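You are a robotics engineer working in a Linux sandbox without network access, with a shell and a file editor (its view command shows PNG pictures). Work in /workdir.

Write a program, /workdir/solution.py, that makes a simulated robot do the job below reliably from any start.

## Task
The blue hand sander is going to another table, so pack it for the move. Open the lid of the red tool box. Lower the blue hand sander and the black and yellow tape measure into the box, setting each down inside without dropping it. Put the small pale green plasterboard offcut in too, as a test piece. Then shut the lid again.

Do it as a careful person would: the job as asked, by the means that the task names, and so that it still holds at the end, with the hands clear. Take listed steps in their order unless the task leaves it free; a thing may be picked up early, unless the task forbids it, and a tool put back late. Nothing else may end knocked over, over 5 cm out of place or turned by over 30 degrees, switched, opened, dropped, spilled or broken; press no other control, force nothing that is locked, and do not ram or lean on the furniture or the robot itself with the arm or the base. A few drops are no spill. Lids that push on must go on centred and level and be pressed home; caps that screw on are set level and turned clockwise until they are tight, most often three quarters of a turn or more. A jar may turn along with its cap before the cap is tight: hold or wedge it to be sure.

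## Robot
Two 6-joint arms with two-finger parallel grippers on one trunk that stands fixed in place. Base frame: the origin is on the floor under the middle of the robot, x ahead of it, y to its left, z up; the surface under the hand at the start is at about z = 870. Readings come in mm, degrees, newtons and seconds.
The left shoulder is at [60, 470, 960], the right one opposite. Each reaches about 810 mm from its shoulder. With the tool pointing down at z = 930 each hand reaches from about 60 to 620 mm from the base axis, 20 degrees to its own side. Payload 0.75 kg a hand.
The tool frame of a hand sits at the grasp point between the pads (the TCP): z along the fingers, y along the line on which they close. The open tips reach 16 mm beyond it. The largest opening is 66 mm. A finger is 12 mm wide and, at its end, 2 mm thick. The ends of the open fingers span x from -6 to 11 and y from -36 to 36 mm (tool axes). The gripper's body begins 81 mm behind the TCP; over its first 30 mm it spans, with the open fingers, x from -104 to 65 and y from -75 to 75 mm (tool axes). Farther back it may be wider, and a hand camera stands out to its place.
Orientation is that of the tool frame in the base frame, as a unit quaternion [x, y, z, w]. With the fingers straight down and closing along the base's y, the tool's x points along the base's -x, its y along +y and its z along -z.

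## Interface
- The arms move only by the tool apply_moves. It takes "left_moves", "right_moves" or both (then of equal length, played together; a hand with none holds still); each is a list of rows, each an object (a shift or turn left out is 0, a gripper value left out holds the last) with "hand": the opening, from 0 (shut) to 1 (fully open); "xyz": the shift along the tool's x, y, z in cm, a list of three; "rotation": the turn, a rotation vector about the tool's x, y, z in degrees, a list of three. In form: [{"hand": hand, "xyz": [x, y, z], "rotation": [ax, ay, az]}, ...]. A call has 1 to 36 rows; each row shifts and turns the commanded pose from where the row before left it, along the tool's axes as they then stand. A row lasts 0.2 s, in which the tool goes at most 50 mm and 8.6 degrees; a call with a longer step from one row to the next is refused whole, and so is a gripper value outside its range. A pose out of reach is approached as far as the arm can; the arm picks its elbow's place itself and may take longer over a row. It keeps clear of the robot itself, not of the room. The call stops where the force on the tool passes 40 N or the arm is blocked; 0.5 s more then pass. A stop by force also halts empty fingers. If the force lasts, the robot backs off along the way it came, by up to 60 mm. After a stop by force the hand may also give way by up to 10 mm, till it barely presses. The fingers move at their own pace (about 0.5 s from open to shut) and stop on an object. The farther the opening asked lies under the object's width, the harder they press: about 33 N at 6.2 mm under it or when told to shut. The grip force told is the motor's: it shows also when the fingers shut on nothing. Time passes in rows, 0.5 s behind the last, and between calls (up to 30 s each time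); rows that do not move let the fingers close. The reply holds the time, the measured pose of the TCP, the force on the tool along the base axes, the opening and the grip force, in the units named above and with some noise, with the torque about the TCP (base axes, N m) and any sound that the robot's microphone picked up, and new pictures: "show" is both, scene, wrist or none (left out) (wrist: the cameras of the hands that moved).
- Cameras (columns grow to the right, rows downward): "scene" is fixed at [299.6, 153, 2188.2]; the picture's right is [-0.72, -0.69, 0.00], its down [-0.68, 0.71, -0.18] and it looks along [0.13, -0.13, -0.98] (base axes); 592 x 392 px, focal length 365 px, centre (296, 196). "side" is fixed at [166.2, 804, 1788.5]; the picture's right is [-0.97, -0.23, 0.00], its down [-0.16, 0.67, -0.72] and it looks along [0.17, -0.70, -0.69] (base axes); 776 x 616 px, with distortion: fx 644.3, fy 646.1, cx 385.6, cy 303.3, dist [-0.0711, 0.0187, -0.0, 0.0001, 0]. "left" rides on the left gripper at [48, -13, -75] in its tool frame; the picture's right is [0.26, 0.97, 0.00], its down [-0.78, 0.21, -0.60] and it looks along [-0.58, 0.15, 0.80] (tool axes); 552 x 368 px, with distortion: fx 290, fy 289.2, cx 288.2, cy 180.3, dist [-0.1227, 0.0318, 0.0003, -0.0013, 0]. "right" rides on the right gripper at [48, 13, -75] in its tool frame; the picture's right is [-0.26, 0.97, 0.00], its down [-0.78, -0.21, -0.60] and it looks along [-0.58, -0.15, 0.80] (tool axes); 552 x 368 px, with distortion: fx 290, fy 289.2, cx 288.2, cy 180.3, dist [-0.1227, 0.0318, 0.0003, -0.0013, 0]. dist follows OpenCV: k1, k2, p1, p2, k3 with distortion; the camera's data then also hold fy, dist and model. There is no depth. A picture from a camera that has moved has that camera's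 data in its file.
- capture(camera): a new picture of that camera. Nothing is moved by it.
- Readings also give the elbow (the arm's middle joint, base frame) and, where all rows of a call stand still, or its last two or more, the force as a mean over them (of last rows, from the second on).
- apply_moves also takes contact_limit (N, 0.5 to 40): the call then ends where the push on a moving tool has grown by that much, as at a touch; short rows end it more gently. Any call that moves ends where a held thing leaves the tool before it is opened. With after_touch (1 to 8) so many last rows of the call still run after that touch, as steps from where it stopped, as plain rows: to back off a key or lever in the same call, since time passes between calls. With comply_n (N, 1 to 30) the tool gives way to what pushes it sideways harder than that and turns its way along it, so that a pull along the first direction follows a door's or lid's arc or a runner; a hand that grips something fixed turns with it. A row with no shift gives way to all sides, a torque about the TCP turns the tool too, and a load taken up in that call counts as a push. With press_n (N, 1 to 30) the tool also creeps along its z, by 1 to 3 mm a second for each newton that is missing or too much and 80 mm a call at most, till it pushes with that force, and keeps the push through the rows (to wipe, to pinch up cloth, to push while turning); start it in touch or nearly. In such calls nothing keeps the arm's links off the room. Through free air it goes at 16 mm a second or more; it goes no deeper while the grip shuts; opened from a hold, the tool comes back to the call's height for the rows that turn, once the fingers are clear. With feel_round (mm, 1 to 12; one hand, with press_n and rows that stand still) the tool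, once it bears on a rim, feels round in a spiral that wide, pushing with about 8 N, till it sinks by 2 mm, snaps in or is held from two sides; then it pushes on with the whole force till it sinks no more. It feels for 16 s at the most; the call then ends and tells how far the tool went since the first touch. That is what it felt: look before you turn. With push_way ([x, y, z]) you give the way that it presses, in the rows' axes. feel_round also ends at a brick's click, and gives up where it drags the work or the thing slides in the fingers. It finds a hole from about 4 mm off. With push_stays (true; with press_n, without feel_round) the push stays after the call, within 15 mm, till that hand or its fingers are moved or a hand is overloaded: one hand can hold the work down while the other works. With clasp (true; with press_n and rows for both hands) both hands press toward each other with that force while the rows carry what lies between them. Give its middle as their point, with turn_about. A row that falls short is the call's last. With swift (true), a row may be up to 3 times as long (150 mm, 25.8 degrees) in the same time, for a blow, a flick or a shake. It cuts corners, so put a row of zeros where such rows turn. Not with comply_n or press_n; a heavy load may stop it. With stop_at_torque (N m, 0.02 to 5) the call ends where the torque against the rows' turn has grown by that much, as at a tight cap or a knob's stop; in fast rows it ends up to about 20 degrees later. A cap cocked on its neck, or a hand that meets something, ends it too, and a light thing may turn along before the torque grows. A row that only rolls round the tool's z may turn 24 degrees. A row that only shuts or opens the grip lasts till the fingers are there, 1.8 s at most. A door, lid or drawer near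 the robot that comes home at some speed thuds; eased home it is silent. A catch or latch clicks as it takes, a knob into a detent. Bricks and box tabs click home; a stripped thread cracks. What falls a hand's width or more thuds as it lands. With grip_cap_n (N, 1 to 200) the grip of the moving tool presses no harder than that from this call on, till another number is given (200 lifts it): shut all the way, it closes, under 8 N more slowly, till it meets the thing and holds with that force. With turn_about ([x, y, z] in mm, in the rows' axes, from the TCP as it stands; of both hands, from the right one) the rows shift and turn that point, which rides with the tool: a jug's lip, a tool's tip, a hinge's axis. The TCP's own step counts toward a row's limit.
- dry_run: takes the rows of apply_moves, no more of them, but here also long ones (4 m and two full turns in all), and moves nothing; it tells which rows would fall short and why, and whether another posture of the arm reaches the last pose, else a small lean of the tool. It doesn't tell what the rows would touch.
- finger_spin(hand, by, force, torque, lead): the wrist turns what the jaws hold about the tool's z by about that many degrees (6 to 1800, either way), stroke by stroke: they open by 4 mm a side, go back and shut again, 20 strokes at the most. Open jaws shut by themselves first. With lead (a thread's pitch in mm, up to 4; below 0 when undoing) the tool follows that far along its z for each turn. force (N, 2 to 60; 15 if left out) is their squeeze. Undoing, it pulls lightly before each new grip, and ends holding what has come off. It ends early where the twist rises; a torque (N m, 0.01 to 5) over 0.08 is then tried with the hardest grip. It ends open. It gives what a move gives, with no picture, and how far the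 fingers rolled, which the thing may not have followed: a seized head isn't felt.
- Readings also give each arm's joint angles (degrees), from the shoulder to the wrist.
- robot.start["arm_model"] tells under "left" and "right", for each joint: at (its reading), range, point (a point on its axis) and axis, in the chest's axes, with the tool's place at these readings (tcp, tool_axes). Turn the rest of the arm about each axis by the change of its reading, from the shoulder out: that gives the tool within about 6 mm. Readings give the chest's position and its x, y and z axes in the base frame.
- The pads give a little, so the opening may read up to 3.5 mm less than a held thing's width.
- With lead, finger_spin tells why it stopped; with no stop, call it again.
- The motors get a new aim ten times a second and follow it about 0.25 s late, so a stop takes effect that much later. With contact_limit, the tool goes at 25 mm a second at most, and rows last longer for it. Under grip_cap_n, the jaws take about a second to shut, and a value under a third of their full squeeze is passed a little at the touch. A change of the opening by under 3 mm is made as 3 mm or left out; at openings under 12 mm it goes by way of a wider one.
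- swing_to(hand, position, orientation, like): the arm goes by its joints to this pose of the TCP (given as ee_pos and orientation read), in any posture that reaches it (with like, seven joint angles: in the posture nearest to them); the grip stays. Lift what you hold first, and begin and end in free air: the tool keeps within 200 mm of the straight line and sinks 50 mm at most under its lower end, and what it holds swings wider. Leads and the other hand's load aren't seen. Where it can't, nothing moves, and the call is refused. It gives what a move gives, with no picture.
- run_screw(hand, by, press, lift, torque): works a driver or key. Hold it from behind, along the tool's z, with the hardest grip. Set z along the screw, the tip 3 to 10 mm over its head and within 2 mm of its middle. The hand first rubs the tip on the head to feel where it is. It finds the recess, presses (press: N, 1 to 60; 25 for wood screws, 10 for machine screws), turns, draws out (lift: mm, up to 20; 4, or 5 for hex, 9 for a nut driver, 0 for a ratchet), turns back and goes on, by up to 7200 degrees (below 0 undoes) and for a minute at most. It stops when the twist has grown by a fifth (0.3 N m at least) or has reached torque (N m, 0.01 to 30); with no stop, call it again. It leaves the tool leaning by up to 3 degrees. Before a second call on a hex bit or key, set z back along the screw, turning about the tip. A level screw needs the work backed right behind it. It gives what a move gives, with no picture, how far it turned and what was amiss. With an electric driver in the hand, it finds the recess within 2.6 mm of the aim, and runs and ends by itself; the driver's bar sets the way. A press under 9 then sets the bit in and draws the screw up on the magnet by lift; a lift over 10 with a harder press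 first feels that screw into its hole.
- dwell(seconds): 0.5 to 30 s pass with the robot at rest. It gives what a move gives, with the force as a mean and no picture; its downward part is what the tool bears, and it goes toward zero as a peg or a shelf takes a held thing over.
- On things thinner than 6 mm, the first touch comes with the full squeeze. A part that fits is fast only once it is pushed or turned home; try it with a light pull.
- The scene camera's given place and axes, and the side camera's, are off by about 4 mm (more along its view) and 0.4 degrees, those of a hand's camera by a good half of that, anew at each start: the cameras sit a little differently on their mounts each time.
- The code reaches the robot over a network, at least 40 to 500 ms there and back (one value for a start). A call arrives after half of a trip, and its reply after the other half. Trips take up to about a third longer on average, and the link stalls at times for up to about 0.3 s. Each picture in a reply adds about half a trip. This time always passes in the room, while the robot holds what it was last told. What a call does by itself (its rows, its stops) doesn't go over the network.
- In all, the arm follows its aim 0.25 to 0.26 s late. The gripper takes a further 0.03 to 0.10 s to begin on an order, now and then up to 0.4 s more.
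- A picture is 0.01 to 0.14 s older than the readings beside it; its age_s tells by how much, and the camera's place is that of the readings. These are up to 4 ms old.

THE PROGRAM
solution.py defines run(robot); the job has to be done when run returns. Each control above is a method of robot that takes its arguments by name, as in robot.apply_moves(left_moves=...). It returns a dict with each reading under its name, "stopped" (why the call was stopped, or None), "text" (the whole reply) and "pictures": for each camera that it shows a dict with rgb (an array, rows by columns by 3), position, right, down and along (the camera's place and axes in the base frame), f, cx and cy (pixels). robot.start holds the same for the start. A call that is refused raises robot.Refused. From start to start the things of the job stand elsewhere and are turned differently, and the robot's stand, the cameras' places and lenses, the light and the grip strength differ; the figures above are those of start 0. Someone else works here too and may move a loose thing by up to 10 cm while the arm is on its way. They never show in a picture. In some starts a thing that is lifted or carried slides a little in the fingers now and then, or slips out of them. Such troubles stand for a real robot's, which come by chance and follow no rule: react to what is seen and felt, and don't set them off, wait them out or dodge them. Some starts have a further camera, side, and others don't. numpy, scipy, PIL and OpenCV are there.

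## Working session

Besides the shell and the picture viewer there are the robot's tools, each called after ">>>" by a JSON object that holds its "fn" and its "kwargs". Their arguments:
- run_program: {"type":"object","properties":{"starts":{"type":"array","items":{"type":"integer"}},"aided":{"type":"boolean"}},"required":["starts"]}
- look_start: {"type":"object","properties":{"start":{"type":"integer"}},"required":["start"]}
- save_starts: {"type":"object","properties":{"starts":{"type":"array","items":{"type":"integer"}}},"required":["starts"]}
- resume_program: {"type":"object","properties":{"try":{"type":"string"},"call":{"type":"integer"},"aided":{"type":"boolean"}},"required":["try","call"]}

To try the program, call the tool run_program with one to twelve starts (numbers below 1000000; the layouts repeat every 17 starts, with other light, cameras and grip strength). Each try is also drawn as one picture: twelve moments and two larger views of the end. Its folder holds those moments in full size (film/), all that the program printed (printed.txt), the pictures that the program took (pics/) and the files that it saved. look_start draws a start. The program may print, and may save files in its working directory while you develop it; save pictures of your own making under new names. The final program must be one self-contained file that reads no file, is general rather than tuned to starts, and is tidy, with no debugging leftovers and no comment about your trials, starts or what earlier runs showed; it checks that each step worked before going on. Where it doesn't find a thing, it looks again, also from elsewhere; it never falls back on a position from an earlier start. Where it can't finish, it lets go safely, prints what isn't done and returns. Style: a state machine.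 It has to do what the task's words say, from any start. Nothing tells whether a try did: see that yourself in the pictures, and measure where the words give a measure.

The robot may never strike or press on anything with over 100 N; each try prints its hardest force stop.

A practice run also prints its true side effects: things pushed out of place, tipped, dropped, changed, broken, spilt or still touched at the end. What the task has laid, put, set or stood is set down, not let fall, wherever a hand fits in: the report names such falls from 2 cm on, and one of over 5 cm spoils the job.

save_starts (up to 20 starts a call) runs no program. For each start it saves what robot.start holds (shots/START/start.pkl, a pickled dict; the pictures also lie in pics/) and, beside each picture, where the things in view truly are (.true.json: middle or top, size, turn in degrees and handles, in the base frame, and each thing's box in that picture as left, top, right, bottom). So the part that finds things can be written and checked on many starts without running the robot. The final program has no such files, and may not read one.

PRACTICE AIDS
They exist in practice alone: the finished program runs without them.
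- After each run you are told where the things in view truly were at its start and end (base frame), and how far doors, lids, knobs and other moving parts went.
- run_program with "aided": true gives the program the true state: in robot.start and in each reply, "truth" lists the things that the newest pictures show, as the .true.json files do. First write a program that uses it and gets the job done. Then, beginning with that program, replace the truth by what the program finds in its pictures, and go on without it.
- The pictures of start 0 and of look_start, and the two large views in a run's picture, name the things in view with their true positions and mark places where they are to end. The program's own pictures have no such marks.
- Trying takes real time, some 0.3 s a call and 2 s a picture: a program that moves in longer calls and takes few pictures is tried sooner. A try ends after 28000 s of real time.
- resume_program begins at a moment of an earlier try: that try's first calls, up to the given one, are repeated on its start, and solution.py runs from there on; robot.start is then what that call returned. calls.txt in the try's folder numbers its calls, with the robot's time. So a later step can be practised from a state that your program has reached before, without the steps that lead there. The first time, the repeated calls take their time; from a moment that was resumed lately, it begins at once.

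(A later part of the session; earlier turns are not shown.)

```bash
cd /workdir; cat src/70_job.py | head -420
```

```text
# ---------------------------------------------------------------------------- the job

HANDOVER_ANGLE, PINCH_ANGLE, NEARLY_OPEN = 21.0, 52.0, 101.0
HANDLE_GAP, LID_GAP, LID_PINCH = 56.0, 50.0, 7.0
MOST_SETBACKS, MOST_STEPS = 12, 120


def handle_grips(sign):
    """Ways to hold the carrying handle from one side, in the lid's frame."""
    return np.array([turned(aimed((-107, 30 * sign, 74), (0, -sign * math.sin(tilt), -math.cos(tilt)), sign * X),
                            spin(Y, -roll)) for tilt in np.radians((30, 40, 50)) for roll in (8, 16)])


def under_lid(box, sign, angle, drop=16.0):
    """A level hand astride the lid's side wall, with one finger this far under its front edge."""
    edge = position(box.lid(angle) @ shift([-211, 196 * sign, 0]))
    return shift(edge - position(box.pose)) @ box.pose @ aimed((25, 0, -drop), X, Y)


def astride_open_lid(box, sign):
    wall = position(box.lid(Box.OPEN) @ shift([-178, 196 * sign, 10]))
    return shift(wall - position(box.pose)) @ box.pose @ aimed((0, 0, 0), X, Y)


def swung(box, pose, angle):
    """A pose that is carried along as the lid turns by the angle."""
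    return box.lid(angle) @ inverse(box.lid(0)) @ pose


def angle_about_hinge(box, pose):
    x, _, z = position(inverse(box.lid(0)) @ pose)
    return math.degrees(math.atan2(z, -x))


def steps(start, end, step):
    return np.linspace(start, end, int(abs(end - start) / step) + 2)[1:]


class Job:
    """The state machine. Each state does one step, checks it and returns the next state."""

    def __init__(self, robot):
        self.robot = robot
        self.arms = [Arm(robot, side) for side in SHOULDERS]
        self.things = things_to_pack()
        self.box, self.clutter = None, []
        self.lifter = self.helper = self.handle_grip = self.held_box = None
        self.lid_holders = set()
        self.arm = self.thing = self.grasp = self.spot = self.pull = None
        self.into_box = self.holding = False

    def run(self):
        state, setbacks = self.survey, 0
        for _ in range(MOST_STEPS):
            try:
                state = state()
            except (Setback, self.robot.Refused) as setback:
                print(f"{state.__name__}: {setback}")
                state, setbacks = self.recover, setbacks + 1
            if state is None:
                return
            if setbacks > MOST_SETBACKS:
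                break
        self.give_up()

    # ------------------------------------------------------------------ looking

    def fixed_view(self, camera="scene"):
        view = View(self.robot.capture(camera=camera)["pictures"][camera], np.eye(4), FIXED_CAMERA_DOUBT)
        for arm in self.arms:
            for link in arm.links():
                view.hide(link, 1)
        return view

    def views(self):
        """Ever more views: the fixed cameras, and then the hands from above the table."""
        yield from (self.fixed_view(camera) for camera in ("scene", "side") if camera in self.robot.start["pictures"])
        for x, y in ((380, 400), (380, 180), (330, 580)):
            for arm in self.arms:
                if self.box or y > 300:
                    spot = shift([x, y * arm.sign, TABLE + 300]) @ spin(Y, 150)
                    self.travel(arm, leaned(arm.shoulder, spot))
                    yield arm.view()
            yield self.fixed_view()

    def find_box(self, view, angles=(0, Box.OPEN)):
        fits = [self.box.fit(view, 15, 6)] if self.box else []
        if not fits or fits[0].quality < 0.7:
            fits += Box.fits(view, angles)
        best = max((fit for fit in fits if fit.quality > 0.45), key=lambda fit: fit.matched, default=None)
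        if best is None:
            return False
        box = best.box
        for rest in (0, Box.OPEN):
            if abs(box.angle - rest) < 6:
                box = Box(Box(box.pose, rest).fit(view, 8, 0.01).box.pose, rest)
        pose = on_table(position(box.pose), heading(box.pose[:3, 0]))
        for thing in self.things:
            if thing.packed:
                thing.pose = pose @ inverse(self.box.pose) @ thing.pose
        self.box = Box(pose, box.angle)
        return True

    def confirm_box(self):
        """Makes sure that the box is still where it was while an arm came near."""
        before = self.box
        if not self.find_box(self.fixed_view(), (before.angle,)):
            raise Setback("the box is not to be seen")
        if length(placed(Box.BODY, self.box.pose) - placed(Box.BODY, before.pose)).max() > 20:
            raise Setback("the box has moved")

    def find_thing(self, thing, view):
        seeds = thing.seeds(view)
        best = max((thing.fit(view, seed, 25) for seed in seeds), key=lambda fit: fit.quality, default=None)
        if best and best.quality > 0.55 and not self.box.covers(position(best.pose)):
            thing.pose, thing.packed = on_table(position(best.pose), heading(best.pose[:3, 0])), False
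            return True
        inside = [seed for seed in seeds if self.box.angle > 60 and self.box.covers(position(seed))]
        if inside and not thing.packed:
            thing.pose, thing.packed = best.pose if best.quality > 0.4 else inside[0], True
        return thing.packed

    def find_clutter(self, view):
        """Notes other large red things, which stand tall."""
        self.clutter = []
        for points, area in view.blobs("red", 0.5, TABLE + 100):
            middle, size, yaw = cv2.minAreaRect(points[:, :2].astype(np.float32))
            pose = on_table(middle, yaw)
            if area > 5000 and middle[1] < 0 and length(position(pose) - position(self.box.pose)) > 300:
                self.clutter.append((pose, (-size[0] / 2, -size[1] / 2, 0), (size[0] / 2, size[1] / 2, 160)))

    def view_of_lid(self, arm):
        self.travel(arm, overview(arm.shoulder, position(self.box.lid() @ shift([-107, 95 * arm.sign, 57])), 285))
        return arm.view()

    def box_as_seen(self, arm):
        """The box, shifted so that the lid's handle is where this hand sees it."""
        view = self.view_of_lid(arm)
        fit = max((Box(self.box.pose, self.box.angle + more).fit(view, 20, 3) for more in (-4, 0, 4)),
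                  key=lambda fit: fit.matched)
        seen, expected = (position(box.lid(fit.box.angle) @ self.handle_grip) for box in (fit.box, self.box))
        if fit.quality < 0.35 or length(seen - expected) > 30:
            raise Setback("the lid is not where it was expected")
        return Box(shift(seen - expected) @ self.box.pose, fit.box.angle)

    def sight(self, arm, thing):
        """Corrects the thing's pose by the hand's camera; tells how far it was off."""
        view = arm.view()
        fit = max((thing.fit(view, thing.pose, distance) for distance in (8, 20)), key=lambda fit: fit.quality)
        if fit.quality < 0.5:
            raise Setback(f"the {thing.name} is not where it was expected")
        middle = shift(thing.high[2] * 0.7 * Z)
        pose = shift(position(fit.pose @ middle)) @ spin(Z, heading(fit.pose[:3, 0])) @ inverse(middle)
        off = max(length(position(pose) - position(thing.pose)), length(rotation(inverse(pose) @ thing.pose)))
        thing.pose = pose
        return off

    # ------------------------------------------------------------------ planning

    def room(self, arm, without=None, angle=None):
        blocks = self.clutter + [(other.pose(), (-104, -75, -240), (65, 75, 16)) for other in self.arms if other is not arm]
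        for thing in self.things:
            if thing is not without and thing.pose is not None:
                blocks += [(thing.pose, low, high) for low, high in thing.blocks]
        return Room(Box(self.box.pose, self.box.angle if angle is None else angle), blocks)

    def travel(self, arm, goal):
        """Takes the hand, with what it holds, to a pose by a free way."""
        loaded = self.holding and arm is self.arm
        load = placed(self.thing.corners(), inverse(self.grasp)) if loaded else None
        way = [goal]
        if self.box:
            way = free_way(arm.shoulder, self.room(arm, self.thing if loaded else None), arm.goal, goal, arm.gap, load)
        if way is None:
            raise Setback(f"the {arm.side} arm has no free way")
        arm.bias = np.zeros(6)
        arm.move(*way, step=20 if loaded else 30)

    def park(self):
        for arm in self.arms:
            if length(position(arm.goal) - position(arm.home)) > 30:
                self.travel(arm, arm.home)

    def nearest_arm(self, thing):
        return min(self.arms, key=lambda arm: length(arm.shoulder - position(thing.pose)))

    def plan_placing(self, thing, into_box, grasp=None):
        """A grasp (if none is given) and a spot in the box or beside it, or None."""
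        arm = self.nearest_arm(thing) if grasp is None else self.arm
        room, open_room = self.room(arm, thing), self.room(arm, thing, Box.OPEN)
        if into_box:
            room, spots = open_room, spots_in_box(open_room, thing)
        else:
            spots = spots_on_table(open_room, thing, arm.sign)
        grasps = (thing.grasps, rate_grasps(arm.shoulder, room, thing)) if grasp is None else (grasp[None], [0.0])
        least = FAIR_MARGIN if grasp is None and thing.shifts < 2 else LEAST_MARGIN
        return best_placing(arm.shoulder, room, thing, *grasps, *spots, least)

    def first_awkward(self, things):
        """Rehearses the packing; gives the first thing that can't go straight into the box."""
        poses = [thing.pose for thing in things]
        awkward = None
        for thing in things:
            plan = self.plan_placing(thing, True)
            if plan is None:
                awkward = thing
                break
            thing.pose = plan[1]
        for thing, pose in zip(things, poses):
            thing.pose = pose
        return awkward

    def choose_move(self, thing, into_box):
        self.arm, self.thing, self.into_box, self.pull = self.nearest_arm(thing), thing, into_box, None
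        self.grasp, self.spot = self.plan_placing(thing, into_box) or (None, None)
        if self.grasp is None and thing.flat and not into_box:
            self.grasp, self.pull = best_drag(self.arm.shoulder, self.room(self.arm, thing), thing) or (None, None)
        return self.grasp is not None

    def choose_lid_hands(self):
        def room_to_move(choice):
            arm, grip = choice
            return min(slack(arm.shoulder, self.box.lid(np.array([0, HANDOVER_ANGLE + 3])) @ grip).min(), 30) + (
                10 * (arm.side == "right"))

        choices = [(arm, grip) for arm in self.arms for grip in handle_grips(arm.sign)]
        self.lifter, self.handle_grip = max(choices, key=room_to_move)
        self.helper = next(arm for arm in self.arms if arm is not self.lifter)

    # ------------------------------------------------------------------ states: finding out

    def survey(self):
        """Finds the box and the things."""
        self.park()
        box_found, missing = False, list(self.things)
        for view in self.views():
            if not box_found and self.find_box(view):
                box_found = True
                self.find_clutter(view)
            if box_found:
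                missing = [thing for thing in missing if not self.find_thing(thing, view)]
                if not missing:
                    return self.decide if all(arm.calibrated for arm in self.arms) else self.calibrate
        raise Setback("not found: " + (", ".join(thing.name for thing in missing) if box_found else "the box"))

    def calibrate(self):
        """Each hand looks at the lid, to learn where it truly is."""
        for arm in self.arms:
            view, pose = self.view_of_lid(arm), arm.pose()
            seeds = [pose @ spin(Z, twist) @ inverse(pose) @ self.box.pose for twist in (-8, 0, 8)]
            fit = max((Box(seed, self.box.angle).fit(view, 30, 0.01) for seed in seeds), key=lambda fit: fit.matched)
            true_pose = self.box.pose @ inverse(fit.box.pose) @ pose
            if fit.quality < 0.55 or length(position(true_pose) - position(pose)) > 35:
                raise Setback(f"the {arm.side} hand does not see the lid where it should be")
            arm.calibrate(true_pose)
            self.park()
        return self.decide

    def decide(self):
        """Chooses the next step of the job."""
        waiting = [thing for thing in self.things if not thing.packed]
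        lid_open = self.box.angle > 85
        self.choose_lid_hands()
        if not waiting:
            return self.take_open_lid if lid_open else self.finish
        if lid_open and self.choose_move(waiting[0], True):
            return self.approach
        awkward = waiting[0] if lid_open else self.first_awkward(waiting)
        if awkward is None:
            return self.raise_lid
        neighbours = [thing for thing in waiting if self.nearest_arm(thing) is self.nearest_arm(awkward)]
        for thing in sorted(neighbours, key=lambda thing: thing is not awkward):
            if self.choose_move(thing, False):
                return self.approach
        return self.take_open_lid if lid_open else self.raise_lid

    # ------------------------------------------------------------------ states: the lid

    def take_handle(self):
        arm = self.lifter
        self.held_box = self.box_as_seen(arm)
        grip = self.held_box.lid() @ self.handle_grip
        self.travel(arm, grip @ shift(-80 * Z))
        arm.grip(HANDLE_GAP)
        arm.move(grip @ shift(-45 * Z))
        arm.settle(4)
        arm.move(grip, step=10)
        arm.grip(0)
        if not 16 < arm.gap < 32:
            raise Setback("the hand missed the lid's handle")
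        self.lid_holders.add(arm)

    def swing_handle(self, turn):
        """Swings the hand on the handle about the hinge; tells how far it truly went."""
        arm, box = self.lifter, self.held_box
        before = angle_about_hinge(box, arm.pose())
        try:
            arm.move(*swung(box, arm.goal, steps(0, turn, 2)), step=8)
        finally:
            turn = angle_about_hinge(box, arm.pose()) - before
            self.box.angle = box.angle = box.angle + turn
        if arm.gap < 14:
            raise Setback("the handle slipped out of the hand")
        return turn

    def turn_by_handle(self, angle):
        for _ in range(3):
            if abs(angle - self.held_box.angle) > 2 and "click" not in self.lifter.report:
                self.swing_handle(angle - self.held_box.angle)

    def turn_on_finger(self, angle):
        arm = self.helper
        arm.move(*(under_lid(self.box, arm.sign, step) for step in steps(self.box.angle, angle, 3)), step=11)
        arm.settle(4)
        self.box.angle = angle

    def leave_handle(self):
        self.lifter.grip(HANDLE_GAP)
        self.lid_holders.discard(self.lifter)
        self.lifter.move(self.lifter.goal @ shift(-80 * Z))
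        self.travel(self.lifter, self.lifter.home)
        self.lifter.grip(OPEN_GAP)

    def leave_lid(self):
        self.lid_holders.discard(self.helper)
        self.helper.move(self.helper.goal @ shift(-85 * Z), step=12)
        self.helper.grip(OPEN_GAP)

    def turn_by_side_wall(self, angle):
        """Pinches the lid's side wall and swings the lid to an angle, keeping the hand level."""
        arm, box = self.helper, self.box
        arm.grip(0, LID_PINCH)
        if not 1.5 < arm.gap < 12:
            raise Setback("the hand missed the lid's side wall")
        self.lid_holders.add(arm)
        pinch, level, start = arm.pose(), arm.goal, box.angle
        for _ in range(3):
            turns = steps(box.angle, angle, 3) - start
            ahead = position(arm.goal) - position(swung(box, pinch, box.angle - start))
            ahead -= box.pose[:3, 1] * (ahead @ box.pose[:3, 1])
            arm.move(*(shift(position(swung(box, pinch, turns)) + ahead - position(level)) @ level), step=11)
            box.angle = start + angle_about_hinge(box, arm.pose()) - angle_about_hinge(box, pinch)
            if abs(box.angle - angle) < 2.5:
                break
        if arm.gap < 1.5:
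            raise Setback("the lid slipped out of the hand")
        arm.grip(LID_GAP)

    def raise_lid(self):
        """One hand raises the lid a little by its handle; the other waits in front of it."""
        self.helper.grip(LID_GAP)
        self.travel(self.helper, under_lid(self.box, self.helper.sign, HANDOVER_ANGLE, 38) @ shift(-85 * Z))
        self.take_handle()
        self.turn_by_handle(HANDOVER_ANGLE)
        if self.box.angle < HANDOVER_ANGLE - 4:
            raise Setback("the lid did not come up")
        return self.prop_lid

    def prop_lid(self):
        """The other hand puts a finger under the lid's corner and takes its weight."""
        angle = self.box.angle
        self.confirm_box()
        arm, box = self.helper, Box(self.box.pose, angle)
        inside = under_lid(box, arm.sign, box.angle, 38)
        arm.move(inside @ shift(-60 * Z))
        arm.settle()
        self.lid_holders.add(arm)
        arm.move(inside, step=10)
        arm.move(under_lid(box, arm.sign, box.angle), step=6)
        arm.settle(5)
        self.leave_handle()
        if not self.find_box(self.fixed_view(), (0, HANDOVER_ANGLE)) or self.box.angle < 10:
            raise Setback("the lid does not rest on the finger")
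        return self.swing_open

    def swing_open(self):
        """The finger lifts the lid till the hand can pinch its side wall and swing it back."""
        self.box.angle = HANDOVER_ANGLE
        self.turn_on_finger(PINCH_ANGLE)
        self.turn_by_side_wall(NEARLY_OPEN)
        if self.box.angle < 90:
            raise Setback("the lid did not swing open")
        self.box.angle = Box.OPEN
        self.leave_lid()
        return self.survey

    def take_open_lid(self):
        """One hand takes the open lid by its side wall and swings it forward."""
        arm = self.helper
        arm.grip(LID_GAP)
        self.travel(arm, astride_open_lid(self.box, arm.sign) @ shift(-100 * Z))
        self.confirm_box()
        pinch = astride_open_lid(self.box, arm.sign)
        arm.move(pinch @ shift(-50 * Z))
        arm.settle()
        arm.move(pinch, step=10)
        arm.settle(4)
        self.turn_by_side_wall(PINCH_ANGLE - 4)
        return self.lower_lid

    def lower_lid(self):
        """The lid comes most of the way down on the finger, and the other hand takes its handle."""
        self.turn_on_finger(HANDOVER_ANGLE)
        self.take_handle()
        return self.ease_shut

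    def ease_shut(self):
        """The finger leaves, and the hand on the handle eases the lid home."""
        arm, box = self.lifter, self.held_box
        if self.helper in self.lid_holders:
            self.helper.move(under_lid(self.box, self.helper.sign, box.angle, 36), step=8)
            self.leave_lid()
        self.turn_by_handle(5)
        for _ in range(10):
            if "click" in arm.report or self.swing_handle(-1.5) > -0.3 and box.angle < 2:
                break
        shut = "click" in arm.report or box.angle < 3
        self.box.angle = 0
        self.leave_handle()
        if not shut:
```

```bash
cd /workdir; sed -n 420,600p src/70_job.py; cat src/50_room.py
```

```text
        if not shut:
            raise Setback("the lid did not go home")
        return self.survey

    # ------------------------------------------------------------------ states: the things

    def approach(self):
        """Brings the open hand over the thing, and looks till it is sure of the thing's place."""
        arm, thing = self.arm, self.thing
        for _ in range(4):
            tool = thing.pose @ self.grasp
            self.travel(arm, tool @ LOOK if self.pull is None else look_pose(position(thing.pose), tool))
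            off = self.sight(arm, thing)
            if off < 8:
                return self.pick if self.pull is None else self.drag
            if off > 15 and not self.choose_move(thing, self.into_box):
                break
        raise Setback(f"the hand can't get at the {thing.name}")

    def pick(self):
        arm, thing = self.arm, self.thing
        arm.move(thing.pose @ self.grasp @ shift([8, 0, -42]))
        arm.settle()
        if self.sight(arm, thing) > 12:
            raise Setback(f"the {thing.name} has moved")
        tool = thing.pose @ self.grasp
        arm.move(tool @ shift(-35 * Z))
        arm.settle(2)
        if thing.flat:
            if arm.land(tool, 18) > 8:
                raise Setback(f"a finger came down on the {thing.name}")
            arm.move(shift(4 * Z) @ arm.goal)
        else:
            arm.move(tool, step=8)
            arm.settle(4)
        arm.grip(0)
        if abs(arm.gap - thing.width + 1.5) > 6:
            raise Setback(f"the hand missed the {thing.name}")
        self.holding = True
        arm.move(*raised(arm.shoulder, arm.goal, range(10, LIFT_HEIGHT + 1, 10)), step=10)
        return self.carry

    def check_hold(self):
        if self.arm.gap < self.thing.width - 10:
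            raise Setback(f"the {self.thing.name} slipped out of the hand")

    def carry(self):
        arm = self.arm
        self.check_hold()
        self.find_box(self.fixed_view())
        plan = self.plan_placing(self.thing, self.into_box, self.grasp)
        self.spot = plan[1] if plan else self.spot
        way = way_in(arm.shoulder, self.spot @ self.grasp)
        self.travel(arm, way[0 if self.into_box else -3])
        self.check_hold()
        if self.into_box:
            in_box = inverse(self.box.pose) @ self.spot
            self.confirm_box()
            self.spot = self.box.pose @ in_box
        return self.set_down

    def set_down(self):
        arm, thing = self.arm, self.thing
        tool = self.spot @ self.grasp
        way = way_in(arm.shoulder, tool)
        for part in (way[:2], way[2:4], way[4:-1]) if self.into_box else (way[-2:-1],):
            arm.move(*part, step=10)
            if arm.lag() > 10:
                raise Setback(f"something is in the way of the {thing.name}")
            arm.settle(3, (1, 1, 0))
        if arm.land(tool) > 22:
            raise Setback(f"something is in the way of the {thing.name}")
        self.check_hold()
        arm.grip(thing.width + RELEASE_PLAY)
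        self.holding, thing.pose, thing.packed = False, self.spot, self.into_box
        thing.shifts += 1
        arm.move(*way_out(arm.shoulder, tool)[:None if self.into_box else 3], step=12)
        arm.grip(OPEN_GAP)
        return self.survey

    def drag(self):
        """Draws a flat thing that lies too far off for a grasp nearer with the fingertips."""
        arm, tool = self.arm, self.thing.pose @ self.grasp
        arm.grip(DRAG_GAP)
        arm.move(*raised(arm.shoulder, tool, (40,)))
        arm.settle()
        arm.land(tool)
        arm.move(shift(5 * Z) @ arm.goal)
        arm.move(shift(self.pull) @ arm.goal, step=7)
        arm.move(*raised(arm.shoulder, shift(-0.1 * self.pull) @ arm.goal, (30, 60)))
        arm.grip(OPEN_GAP)
        return self.survey

    # ------------------------------------------------------------------ states: the end

    def back_off(self, arm):
        """Takes a hand that is low or near something straight back and up."""
        level = abs(arm.goal[2, 2]) < 0.5
        clear = TABLE + (Box.RIM + 90 if self.box.covers(position(arm.goal)) else 100)
        rise = 0 if level else max(clear - position(arm.goal)[2], 0)
        if rise or self.room(arm).clearance(arm.shoulder, arm.goal, arm.gap) < SAFE_MARGIN:
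            back = 0 if self.holding and arm is self.arm else 85 if level else 35
            way = raised(arm.shoulder, arm.goal @ shift(-back * Z), np.linspace(0, rise, 6))
            arm.move(*way[slack(arm.shoulder, way) > -10], arm.goal if rise + back == 0 else way[-1], step=12)

    def recover(self):
        """Goes on from wherever a setback has left the hands."""
        if self.box is None:
            return self.survey
        for arm in self.arms:
            arm.wait()
        if self.holding and self.arm.gap > self.thing.width - 10:
            self.back_off(self.arm)
            return self.carry
        self.holding = False
        if self.lifter in self.lid_holders and self.lifter.gap > 14:
            return self.ease_shut
        self.lid_holders.discard(self.lifter)
        for arm in self.arms:
            if arm not in self.lid_holders:
                arm.grip(max(arm.gap, HANDLE_GAP))
                self.back_off(arm)
                arm.grip(OPEN_GAP)
        if self.helper in self.lid_holders:
            self.travel(self.lifter, self.lifter.home)
            self.helper.grip(LID_GAP)
            self.find_box(self.fixed_view(), range(0, Box.OPEN + 1, 15))
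            if 0 < self.box.angle < 85:
                return self.lower_lid
            self.leave_lid()
        return self.survey

    def finish(self):
        if self.box.angle > 0:
            raise Setback("the lid is not shut")
        print("done: the sander, the tape measure and the offcut are in the box, and its lid is shut")

    def put_load_down(self):
        if self.holding:
            self.into_box = False
            self.carry()()

    def let_lid_down(self):
        if self.lifter in self.lid_holders:
            self.ease_shut()
        elif self.helper in self.lid_holders:
            self.helper.grip(LID_GAP)
            self.turn_on_finger(7)
            self.leave_lid()

    def give_up(self):
        """Lets go of everything as gently as it can, and tells what is not done."""
        for step in (self.put_load_down, self.let_lid_down, self.park):
            try:
                step()
            except (Setback, self.robot.Refused) as setback:
                print(f"{step.__name__}: {setback}")
        undone = [f"the {thing.name} is not in the box" for thing in self.things if not thing.packed]
        if self.box is None or self.box.angle > 0:
            undone.append("the lid is not known to be shut")
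        print("not done: " + "; ".join(undone or ["the last check failed"]))


def run(robot):
    Job(robot).run()
# ---------------------------------------------------------------------------- planning

LOOK = shift([18, 0, -70])
SAFE_MARGIN, FAIR_MARGIN, LEAST_MARGIN = 20.0, 13.0, 5.0
ENTRY_HEIGHT, LIFT_HEIGHT, RELEASE_PLAY, DRAG_GAP = 160, 70, 18, 33
FINGER_BALLS = np.array([(2, 1, 11, 5), (2, 3, -2, 7), (-5, 7, -22, 9), (11, 7, -22, 9),
                         (-13, 11, -45, 11), (20, 11, -45, 11), (-13, 11, -68, 11), (20, 11, -68, 11)], float)
BODY_BALLS = np.vstack([grid((-12, 12), range(-62, 63, 31), (-94,), (13,)), grid((51,), (-13, 13), (-80,), (16,)),
                        [(40, 0, -102, 14), (-80, 0, -122, 29), (-48, 0, -135, 26)],
                        grid((0,), (0,), (-125, -165, -205), (38,))])


class Room:
    """What an arm has to keep clear of, as blocks given by a pose and two opposite corners."""

    def __init__(self, box, blocks):
        lid = box.lid()
        walls = [(box.pose @ spin(Z, yaw + turn) @ shift(inside * X) @ spin(Y, lean), (0, -half, 0), (9, half, Box.RIM))
                 for yaw, inside, lean, half in ((0, 92, 3.7, 200), (90, 189, 2.3, 108)) for turn in (0, 180)]
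        blocks = blocks + walls + [(lid, (-214, -199, 0), (0, 199, 57)), (lid, (-120, -80, 57), (-94, 80, 87)),
                                   (lid, (-222, -148, -25), (-208, 148, 20))]
        self.box = box
        self.blocks = [(inverse(pose), np.add(low, high) / 2, np.subtract(high, low) / 2) for pose, low, high in blocks]

    def distance(self, points):
        nearest = np.full(points.shape[:-1], np.inf)
        for into_block, middle, half in self.blocks:
            outside = np.abs(placed(points, into_block) - middle) - half
            nearest = np.minimum(nearest, length(np.maximum(outside, 0)) + np.minimum(outside.max(axis=-1), 0))
        return nearest

    def clearance(self, shoulder, tools, gap, load=None, floor=None):
        """For each tool pose, the least distance of hand, forearm and load (points in the tool
        frame) from the blocks. The body is to clear the table, or everything the given floor."""
        fingers = np.vstack([(FINGER_BALLS + (0, gap / 2, 0, 0)) * (1, sign, 1, 1) for sign in (1, -1)])
        balls = np.vstack([BODY_BALLS, fingers])
        wrist = wrist_of(tools)[..., None, :]
        elbow = position(elbow_of(shoulder, joints_of(shoulder, tools)))[..., None, :]
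        forearm = wrist + (elbow - wrist) * np.linspace(0.2, 1, 5)[:, None]
        points = [forearm, placed(balls[:, :3], tools)] + ([] if load is None else [placed(load, tools)])
        points = np.concatenate(points, axis=-2)
        radii = np.zeros(points.shape[-2])
        radii[:5 + len(balls)] = np.r_[[36] * 5, balls[:, 3]]
        height = points[..., 2] - radii
        height = height[..., :5 + len(BODY_BALLS)] - TABLE if floor is None else height - floor
        return np.minimum((self.distance(points) - radii).min(axis=-1), height.min(axis=-1))

    def margin(self, shoulder, tools, gap, load=None):
        """The clearance, or something far below zero where a pose is out of reach."""
        return self.clearance(shoulder, tools, gap, load) - 1000 * (slack(shoulder, tools) < 0)


def raised(shoulder, tool, heights):
    """The tool at each of the heights above its pose, leaned where the reach calls for it."""
    return np.stack([leaned(shoulder, shift(height * Z) @ tool) for height in heights])


def way_in(shoulder, tool):
    return raised(shoulder, tool, range(ENTRY_HEIGHT, 0, -20))


def way_out(shoulder, tool):
    return raised(shoulder, tool @ shift(-35 * Z), range(0, ENTRY_HEIGHT - 30, 20))


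def comfort(margin, least=LEAST_MARGIN):
    """Rates a margin: each millimetre counts most while there are few, and none once it is ample."""
    return np.where(margin < least, -np.inf, -(SAFE_MARGIN + 8 - np.clip(margin, 0, SAFE_MARGIN + 8)) ** 2 / 12)


def ease(shoulder, tools):
    """Rates postures: upright, well within reach, and with the wrist near its middle."""
    tilt = np.degrees(np.arccos(np.clip(-tools[..., 2, 2], -1, 1)))
    roll = joints_of(shoulder, tools)[..., 5]
    return 0.3 * np.minimum(slack(shoulder, tools), 20) - tilt ** 2 / 250 - np.abs(roll) / 60


def rate_grasps(shoulder, room, thing):
    tools = thing.pose @ thing.grasps
    way = np.stack([tools, tools @ shift(-35 * Z), tools @ LOOK, *raised(shoulder, tools, (35, LIFT_HEIGHT))])
    return comfort(room.margin(shoulder, way, OPEN_GAP).min(axis=0)) + ease(shoulder, tools)


def spots_in_box(room, thing):
    """Poses on the box's floor with their ratings, which fall with the distance from its berth."""
    x, y, yaw = grid(range(-45, 46, 10), range(-145, 146, 10), range(0, 360, 15)).T
    spots = room.box.pose @ shift(np.column_stack([x, y, x * 0 + Box.FLOOR])) @ spin(Z, yaw)
    free = room.distance(placed(thing.corners(), spots)).min(axis=-1)
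    return spots, comfort(free + 8) - (0 if thing.berth is None else 0.8 * np.hypot(x - thing.berth[0], y - thing.berth[1]))


def spots_on_table(room, thing, side):
    """Poses beside the box with their ratings, which grow with the space around them."""
    x, y, yaw = grid(range(380, 501, 30), range(280, 581, 30), range(0, 360, 30)).T
    spots = shift(np.column_stack([x, y * side, x * 0 + TABLE])) @ spin(Z, yaw)
    free = room.distance(placed(thing.corners(), spots)).min(axis=-1)
    gone = length(position(spots) - position(thing.pose))
    return spots, np.where((free > 40) & (gone > 40), 0.2 * np.minimum(free, 130), -np.inf)


def best_placing(shoulder, room, thing, grasps, grasp_ratings, spots, spot_ratings, least):
    """The best pair of a grasp and a spot to put the thing down on with the least margin, or None."""
    ratings = spot_ratings[:, None] + grasp_ratings
    spot, grasp = np.nonzero(np.isfinite(ratings))
    tools = spots[spot] @ grasps[grasp]
    ratings = np.where(slack(shoulder, tools) >= 0, ratings[spot, grasp] + ease(shoulder, tools), -np.inf)
    best, best_rating = None, -np.inf
    for batch in np.array_split(np.argsort(-ratings), 1 + len(ratings) // 200):
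        if not len(batch) or ratings[batch[0]] <= best_rating:
            break
        margin = room.margin(shoulder, tools[batch], thing.width + RELEASE_PLAY)
        hopeful = ratings[batch] + comfort(margin, least) > best_rating
        batch, margin = batch[hopeful], margin[hopeful]
        if len(batch):
            load = placed(thing.corners(), inverse(grasps[grasp[batch]]))
            entering = room.margin(shoulder, way_in(shoulder, tools[batch]), thing.width, load)
            leaving = room.margin(shoulder, way_out(shoulder, tools[batch]), thing.width + RELEASE_PLAY)
            rating = ratings[batch] + comfort(np.vstack([margin, entering, leaving]).min(axis=0), least)
            if rating.max() > best_rating:
                choice, best_rating = batch[np.argmax(rating)], rating.max()
                best = grasps[grasp[choice]], spots[spot[choice]]
    return best


def best_drag(shoulder, room, thing):
    """Where to hook the fingertips behind a flat thing (in its frame) and how to pull, or None."""
    middle = position(thing.pose)
    way, tilt, far = grid(heading(shoulder - middle) + np.arange(-45, 46, 15), range(0, 51, 5), range(40, 141, 20)).T
    along = shift(middle) @ spin(Z, way)
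    extent = np.abs((inverse(thing.pose) @ along)[:, :2, 0]) @ thing.high[:2]
    behind = extent + 5 + thing.high[2] * np.tan(np.radians(tilt / 1.5 + 25))
    tools = along @ shift(3 * Z - behind[:, None] * X) @ spin(Y, 180 + tilt) @ spin(Z, 180) @ shift(-13 * Z)
    pulls = along[:, :3, 0] * far[:, None]
    slides = [shift(pulls * share) for share in np.linspace(0, 1, 5)]
    path = [slide @ tools for slide in slides] + [*raised(shoulder, tools, (40,)), look_pose(middle, tools)]
    margin = np.minimum(room.margin(shoulder, np.stack(path), DRAG_GAP).min(axis=0),
                        room.distance(placed(thing.corners(), np.stack(slides[2:]) @ thing.pose)).min(axis=(0, 2)))
    still_far = np.maximum(length((middle + pulls - shoulder)[:, :2]) - 530, 0)
    ratings = comfort(margin) + ease(shoulder, tools) - 0.3 * still_far - 0.02 * np.abs(far - 70)
    best = np.argmax(ratings)
    return (inverse(thing.pose) @ tools[best], pulls[best]) if np.isfinite(ratings[best]) else None


def look_pose(point, tool):
    """The tool, turned as it is, where its camera has a good view of a point."""
    return shift(point - position(tool)) @ tool @ shift(-15 * Z) @ LOOK


def overview(shoulder, point, distance):
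    """The steepest pose within easy reach from which the hand's camera faces a point."""
    seen_at = np.array([48, 0, -75]) + distance * unit([-0.47, 0, 0.88])
    tools = (shift(point) @ spin(Z, heading(point - shoulder)) @ spin(Y, 180 - np.arange(0, 60, 2))) @ shift(-seen_at)
    return tools[np.argmax(np.minimum(slack(shoulder, tools), 12))]


def free_way(shoulder, room, start, goal, gap, load):
    """Tool poses along the shortest way by the joints, over a few raised points, that keeps clear."""
    def detours(tool):
        here = position(tool)
        height, pull = grid(TABLE + np.array([130, 210, 290, 370]), (0, 70, 140, 210)).T
        moves = np.outer(pull, unit((shoulder - here) * (1, 1, 0))) + np.outer(np.maximum(height - here[2], 0), Z)
        points = leaned(shoulder, shift(np.unique(moves, axis=0)) @ tool)
        return [[]] + [[point] for point in points[slack(shoulder, points) >= 0]]

    def effort(joints):
        return np.abs(np.diff(joints, axis=0) * (1.5, 1.5, 1, 0.7, 0.7, 0.6)).max(axis=1)

    def cost(way):
        height = 0 if load is None else position(way)[:, 2].max()
        return effort(joints_of(shoulder, way)).sum() + 3 * len(way) + 0.4 * height

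    ways = [np.array([start, *first, *second, goal]) for first in detours(start) for second in detours(goal)]
    best, least_lack = None, 8.0
    for way in sorted(ways, key=cost):
        joints = joints_of(shoulder, way)
        steps = [np.linspace(a, b, int(far / 4) + 2)[1:] for a, b, far in zip(joints, joints[1:], effort(joints))]
        tools = tool_of(shoulder, np.vstack([joints[:1], *steps]))
        clearance = room.clearance(shoulder, tools, gap, load, TABLE + 45)
        gone = np.r_[0, np.cumsum(length(np.diff(position(tools), axis=0)))]
        wanted = np.minimum(clearance[0] + 0.15 * gone, clearance[-1] + 0.15 * (gone[-1] - gone))
        lack = np.max(np.minimum(wanted - 3, SAFE_MARGIN + 10) - clearance)
        if lack < least_lack:
            best, least_lack = tools[1:], lack
        if lack <= 0:
            break
    return best
```

```bash
cd /workdir; cat src/10_geometry.py src/20_kinematics.py src/40_things.py
```

```text
"""Pack the hand sander, the tape measure and the plasterboard offcut into the red tool box.

The right hand raises the lid by its carrying handle, the left hand takes it by a side wall and
swings it open; shutting runs the other way round. Things are found by fitting their outlines in
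the fixed cameras, and again in the hand's camera just before each grasp. Lengths are in mm,
angles in degrees, and poses are 4 x 4 matrices (or stacks of them) in the base frame.
"""
import itertools
import math

import cv2
import numpy as np
from scipy.spatial.transform import Rotation

# ---------------------------------------------------------------------------- geometry

X, Y, Z = np.eye(3)
inverse = np.linalg.inv


def length(vector):
    return np.linalg.norm(vector, axis=-1)


def unit(vector):
    return np.asarray(vector, float) / length(vector)[..., None]


def shift(vector):
    pose = np.tile(np.eye(4), np.shape(vector)[:-1] + (1, 1))
    pose[..., :3, 3] = vector
    return pose


def spin(axis, angle=1.0):
    """A turn by the rotation vector axis * angle."""
    vector = np.asarray(axis, float) * np.asarray(angle, float)[..., None]
    pose = shift(np.zeros_like(vector))
    turns = Rotation.from_rotvec(vector.reshape(-1, 3), degrees=True).as_matrix()
    pose[..., :3, :3] = turns.reshape(vector.shape + (3,))
    return pose


def position(pose):
    return pose[..., :3, 3]


def rotation(pose):
    return Rotation.from_matrix(pose[..., :3, :3]).as_rotvec(degrees=True)


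def heading(vector):
    return np.degrees(np.arctan2(vector[..., 1], vector[..., 0]))


def aimed(point, z, y):
    """The tool at a point, with its fingers along z, closing as nearly along y as they can."""
    z = unit(z)
    y = unit(y - z * (y @ z))
    pose = shift(point)
    pose[:3, :3] = np.column_stack([np.cross(y, z), y, z])
    return pose


def turned(pose, turn):
    """A pose turned about its own origin, in the axes of the base."""
    return shift(position(pose)) @ turn @ shift(-position(pose)) @ pose


def placed(points, pose):
    return points @ np.swapaxes(pose[..., :3, :3], -1, -2) + pose[..., None, :3, 3]


def between(a, b, step=20.0, turn=5.0):
    """Poses on the straight way from a (left out) to b."""
    way, twist = position(b) - position(a), rotation(inverse(a) @ b)
    count = max(1, math.ceil(max(length(way) / step, length(twist) / turn)))
    shares = np.arange(1, count + 1) / count
    return shift(way * shares[:, None]) @ a @ spin(twist, shares)


def grid(*values):
    return np.array(list(itertools.product(*values)), float)


def ring(radius, start=0, end=360, count=25):
    angles = np.radians(np.linspace(start, end, count))
    return radius * np.column_stack([np.cos(angles), np.sin(angles)])


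def prism(outline, axis, *levels):
    """Points of a flat outline, repeated at the given levels along one axis."""
    return np.vstack([np.insert(outline, axis, level, axis=1) for level in levels])


def rounded_rectangle(centre, half, radius):
    corners = ((1, 1), (-1, 1), (-1, -1), (1, -1))
    return np.vstack([centre + (np.array(half) - radius) * corner + ring(radius, 90 * k, 90 * k + 90, 5)
                      for k, corner in enumerate(corners)])


# ---------------------------------------------------------------------------- the arm's build

SHOULDERS = {"left": np.array([60.0, 470, 960]), "right": np.array([60.0, -470, 960])}
UPPER_ARM, FOREARM, HAND = 305.9, 300.0, 200.0
EASY_REACH, FULL_REACH = 584.0, 598.0
LOWEST_JOINTS = np.array([-165, -85, 0, -165, 14, -160])
HIGHEST_JOINTS = np.array([165, 75, 155, 165, 120, 160])
OPEN_GAP = 66.0


def wrist_of(tool):
    return position(tool) - HAND * tool[..., :3, 2]


def joints_of(shoulder, tool):
    """Azimuth, lean of the upper arm, bend of the elbow and the three wrist angles."""
    wrist = wrist_of(tool) - shoulder
    bend = np.arccos(np.clip((length(wrist) ** 2 - UPPER_ARM ** 2 - FOREARM ** 2) / (2 * UPPER_ARM * FOREARM), -1, 1))
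    lean = (np.arctan2(length(wrist[..., :2]), wrist[..., 2])
            - np.arctan2(FOREARM * np.sin(bend), UPPER_ARM + FOREARM * np.cos(bend)))
    azimuth, lean, bend = heading(wrist), np.degrees(lean), np.degrees(bend)
    rest = spin(Y, -lean - bend) @ spin(Z, -azimuth) @ tool
    return np.stack([azimuth, lean, bend, heading(rest[..., :3, 2]),
                     np.degrees(np.arccos(np.clip(rest[..., 2, 2], -1, 1))),
                     heading(rest[..., 2, :3] * (-1, 1, 1))], axis=-1)


def elbow_of(shoulder, joints):
    return shift(shoulder) @ spin(Z, joints[..., 0]) @ spin(Y, joints[..., 1]) @ shift(UPPER_ARM * Z)


def tool_of(shoulder, joints):
    wrist = elbow_of(shoulder, joints) @ spin(Y, joints[..., 2]) @ shift(FOREARM * Z)
    return wrist @ spin(Z, joints[..., 3]) @ spin(Y, joints[..., 4]) @ spin(Z, joints[..., 5]) @ shift(HAND * Z)


def slack(shoulder, tool):
    """How far inside its range of easy postures the arm is; below 0 the pose is out of reach."""
    joints = joints_of(shoulder, tool)
    room = np.minimum(joints - LOWEST_JOINTS, HIGHEST_JOINTS - joints).min(axis=-1)
    return np.minimum(room, EASY_REACH + 1 - length(wrist_of(tool) - shoulder))


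def leaned(shoulder, tool, reach=EASY_REACH):
    """The pose, with the tool leaned about its grasp point as far as it takes to reach it."""
    back, to_shoulder = -tool[..., :3, 2], shoulder - position(tool)
    far = length(to_shoulder)
    allowed = np.arccos(np.clip((far ** 2 + HAND ** 2 - reach ** 2) / (2 * HAND * far), -1, 1))
    angle = np.arccos(np.clip(np.sum(back * to_shoulder, axis=-1) / far, -1, 1))
    return turned(tool, spin(unit(np.cross(back, to_shoulder) + 1e-9), np.degrees(np.maximum(angle - allowed, 0))))


def finger(gap, sign, depths):
    """Corners of a finger in the tool frame, at these depths behind its tip."""
    corners = np.vstack([grid((-2 - 0.1 * d, 8.4 + 0.22 * d), (0, 2 + 0.38 * d), (16 - d,)) for d in depths])
    return (corners + gap / 2 * Y) * (1, sign, 1)


# ---------------------------------------------------------------------------- the things

TABLE = 870.0
FIXED_CAMERA_DOUBT = (20, 20, 1, 0.2, 0.2, 15)
HAND_CAMERA_DOUBT = (15, 15, 6, 2.5, 2.5, 10)


def nudged(pose, x):
    return shift(x[:3]) @ turned(pose, spin(x[3:6]))


def on_table(point, yaw):
    return shift([point[0], point[1], TABLE]) @ spin(Z, yaw)


def in_work_area(point):
    return 200 < point[0] < 900 and abs(point[1]) < 750


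def long_heading(points):
    spread = np.cov(points[:, :2].T)
    return math.degrees(math.atan2(2 * spread[0, 1], spread[0, 0] - spread[1, 1])) / 2


class Thing:
    """A thing to pack. Its frame has the origin under its middle, x along it and z up.

    parts are its coloured convex bodies; it is sought as a patch of one colour, given as
    (colour, threshold, middle of the patch, least area, largest area), and may lie at any of the
    yaws to that patch. The fingers close along y, where it is width thick, in one of the grasps.
    """

    def __init__(self, name, blocks, parts, patch, yaws, width, grasps, berth):
        self.name, self.blocks, self.parts, self.patch, self.yaws = name, blocks, parts, patch, yaws
        self.width, self.grasps, self.berth = width, grasps, berth
        self.low, self.high = np.min(blocks, axis=(0, 1)), np.max(blocks, axis=(0, 1))
        self.flat = self.high[2] < 20
        self.pose, self.packed, self.shifts = None, False, 0

    def corners(self):
        """Points all round its foot and along its top."""
        along = np.linspace(self.low[0], self.high[0], 2 + int(self.high[0] / 15))
        return np.vstack([grid(along, (self.low[1], 0, self.high[1]), (0,)), grid(along, (0,), (self.high[2],))])

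    def fit(self, view, seed, distance):
        """The fit that starts from a pose which may be off by the distance."""
        fit = Fit(view, lambda x: [(placed(points, nudged(seed, x)), colour) for points, colour in self.parts],
                  np.zeros(6), view.doubt, view.reach(position(seed), distance), view.reach(position(seed), 3) + 1)
        fit.pose = nudged(seed, fit.x)
        return fit

    def seeds(self, view):
        """Rough poses for each patch of the thing's colour."""
        colour, threshold, middle, least, most = self.patch
        return [on_table(points.mean(axis=0), long_heading(points) + yaw) @ shift([-middle[0], 0, 0])
                for points, area in view.blobs(colour, threshold, TABLE + middle[2])
                if least < area < most and in_work_area(points.mean(axis=0)) for yaw in self.yaws]


def grasps_at(point, beyond, rolls):
    """Tool poses from above, pitched and rolled about a point that lies this far beyond the TCP."""
    roll, pitch, flip = grid(rolls, range(-48, 49, 6), (0, 180)).T
    return shift(point) @ spin(X, roll) @ spin(Y, 180 + pitch) @ spin(Z, flip) @ shift(-beyond * Z)


def things_to_pack():
    handle = prism(ring(15) + (0, 68), 0, -85, 28.6)
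    plate = grid((-86, 85), (-40, 40), (0, 10))
    case = np.vstack([prism(np.vstack([ring(34, 0, 180, 11) + (0, 32), grid((-35, 35), (0, 20))]), 1, -14.5, 14.5),
                      prism(ring(26, count=13) + (0, 32), 1, -17, 17)])
    slab = grid((-35, 35), (-25, 25), (0, 12))
    return [
        Thing("hand sander", [((-86, -40, 0), (86, 40, 11)), ((-86, -15, 0), (58, 15, 83))],
              [(handle, "blue"), (plate, "brick")],
              ("blue", 0.2, (-28, 0, 70), 1000, 9000), (0, 180), 30, grasps_at((-10, 0, 68), -3, range(-30, 31, 10)),
              (-35, 85)),
        Thing("tape measure", [((-36, -17, 0), (36, 17, 45)), ((-26, -17, 0), (26, 17, 67))],
              [(case, "black")],
              ("yellow", 0.28, (0, 0, 45), 30, 4000), (0, 45, 90, 135), 33, grasps_at((0, 0, 41), 6, (0,)), (40, -25)),
        Thing("plasterboard offcut", [((-35, -25, 0), (35, 25, 12))],
              [(slab[1::2], "green"), (slab, "not brown")],
              ("green", 0.04, (0, 0, 14), 1000, 6000), (0, 60, 120), 50, grasps_at((0, 0, 3), 13, (0,)), None)]


class Box:
    """The tool box. Its frame has the origin under its middle, x towards the hinge and z up.
    The lid's frame lies in the hinge and has the same axes while the lid is shut."""

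    HINGE = shift([107, 0, 124])
    RIM, FLOOR, OPEN = 123, 5, 105
    BODY = np.vstack([prism(rounded_rectangle((0, 0), (96.5, 193.5), 16), 2, 0),
                      prism(rounded_rectangle((0, 0), (105, 198), 16), 2, RIM)])
    LID = np.vstack([prism(rounded_rectangle((-107, 0), (104.5 - inset, 198.5 - inset), max(16 - inset, 1)), 2, z)
                     for inset, z in ((0, 0), (0, 39.5), (5, 51.5), (17, 56.5))])
    PATCHES = [grid((-171, -43), (99 * sign, 179 * sign), (56.5,)) for sign in (1, -1)]

    def __init__(self, pose, angle):
        self.pose, self.angle = pose, angle

    def lid(self, angle=None):
        return self.pose @ self.HINGE @ spin(Y, self.angle if angle is None else angle)

    def covers(self, point):
        return bool(np.all(np.abs(position(inverse(self.pose) @ shift(point))[:2]) < (100, 195)))

    def fit(self, view, distance, angle_doubt):
        """The fit that starts from this box, which may be off by the distance."""
        top_shows = position(inverse(self.lid()) @ shift(view.position))[2] > 90

        def moved(x):
            return Box(nudged(self.pose, x), self.angle + x[6])

        def model(x):
            box = moved(x)
            lid = box.lid()
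            return ([(placed(self.LID, lid), "red")]
                    + [(placed(patch, lid), "dark red") for patch in self.PATCHES if top_shows]
                    + ([(placed(self.BODY, box.pose), "black")] if self.angle > 60 else []))

        middle = position(self.pose @ shift(150 * Z))
        fit = Fit(view, model, np.zeros(7), view.doubt + (angle_doubt,), view.reach(middle, distance), 5)
        fit.box = moved(fit.x)
        return fit

    @classmethod
    def fits(cls, view, angles):
        """The fits that start from each large red patch, with the lid at each of the angles."""
        for angle in angles:
            middle = position(cls(np.eye(4), angle).lid() @ shift([-107, 0, 35]))
            for points, area in view.blobs("red", 0.36, TABLE + middle[2]):
                if area > 12000 and in_work_area(points.mean(axis=0)):
                    corners = cv2.boxPoints(cv2.minAreaRect(points[:, :2].astype(np.float32)))
                    side = max(np.diff(corners[:3], axis=0), key=length)
                    seed = on_table(corners.mean(axis=0), heading(side) % 180 - 90) @ shift([-middle[0], 0, 0])
                    yield cls(seed, angle).fit(view, 35, 4)
```

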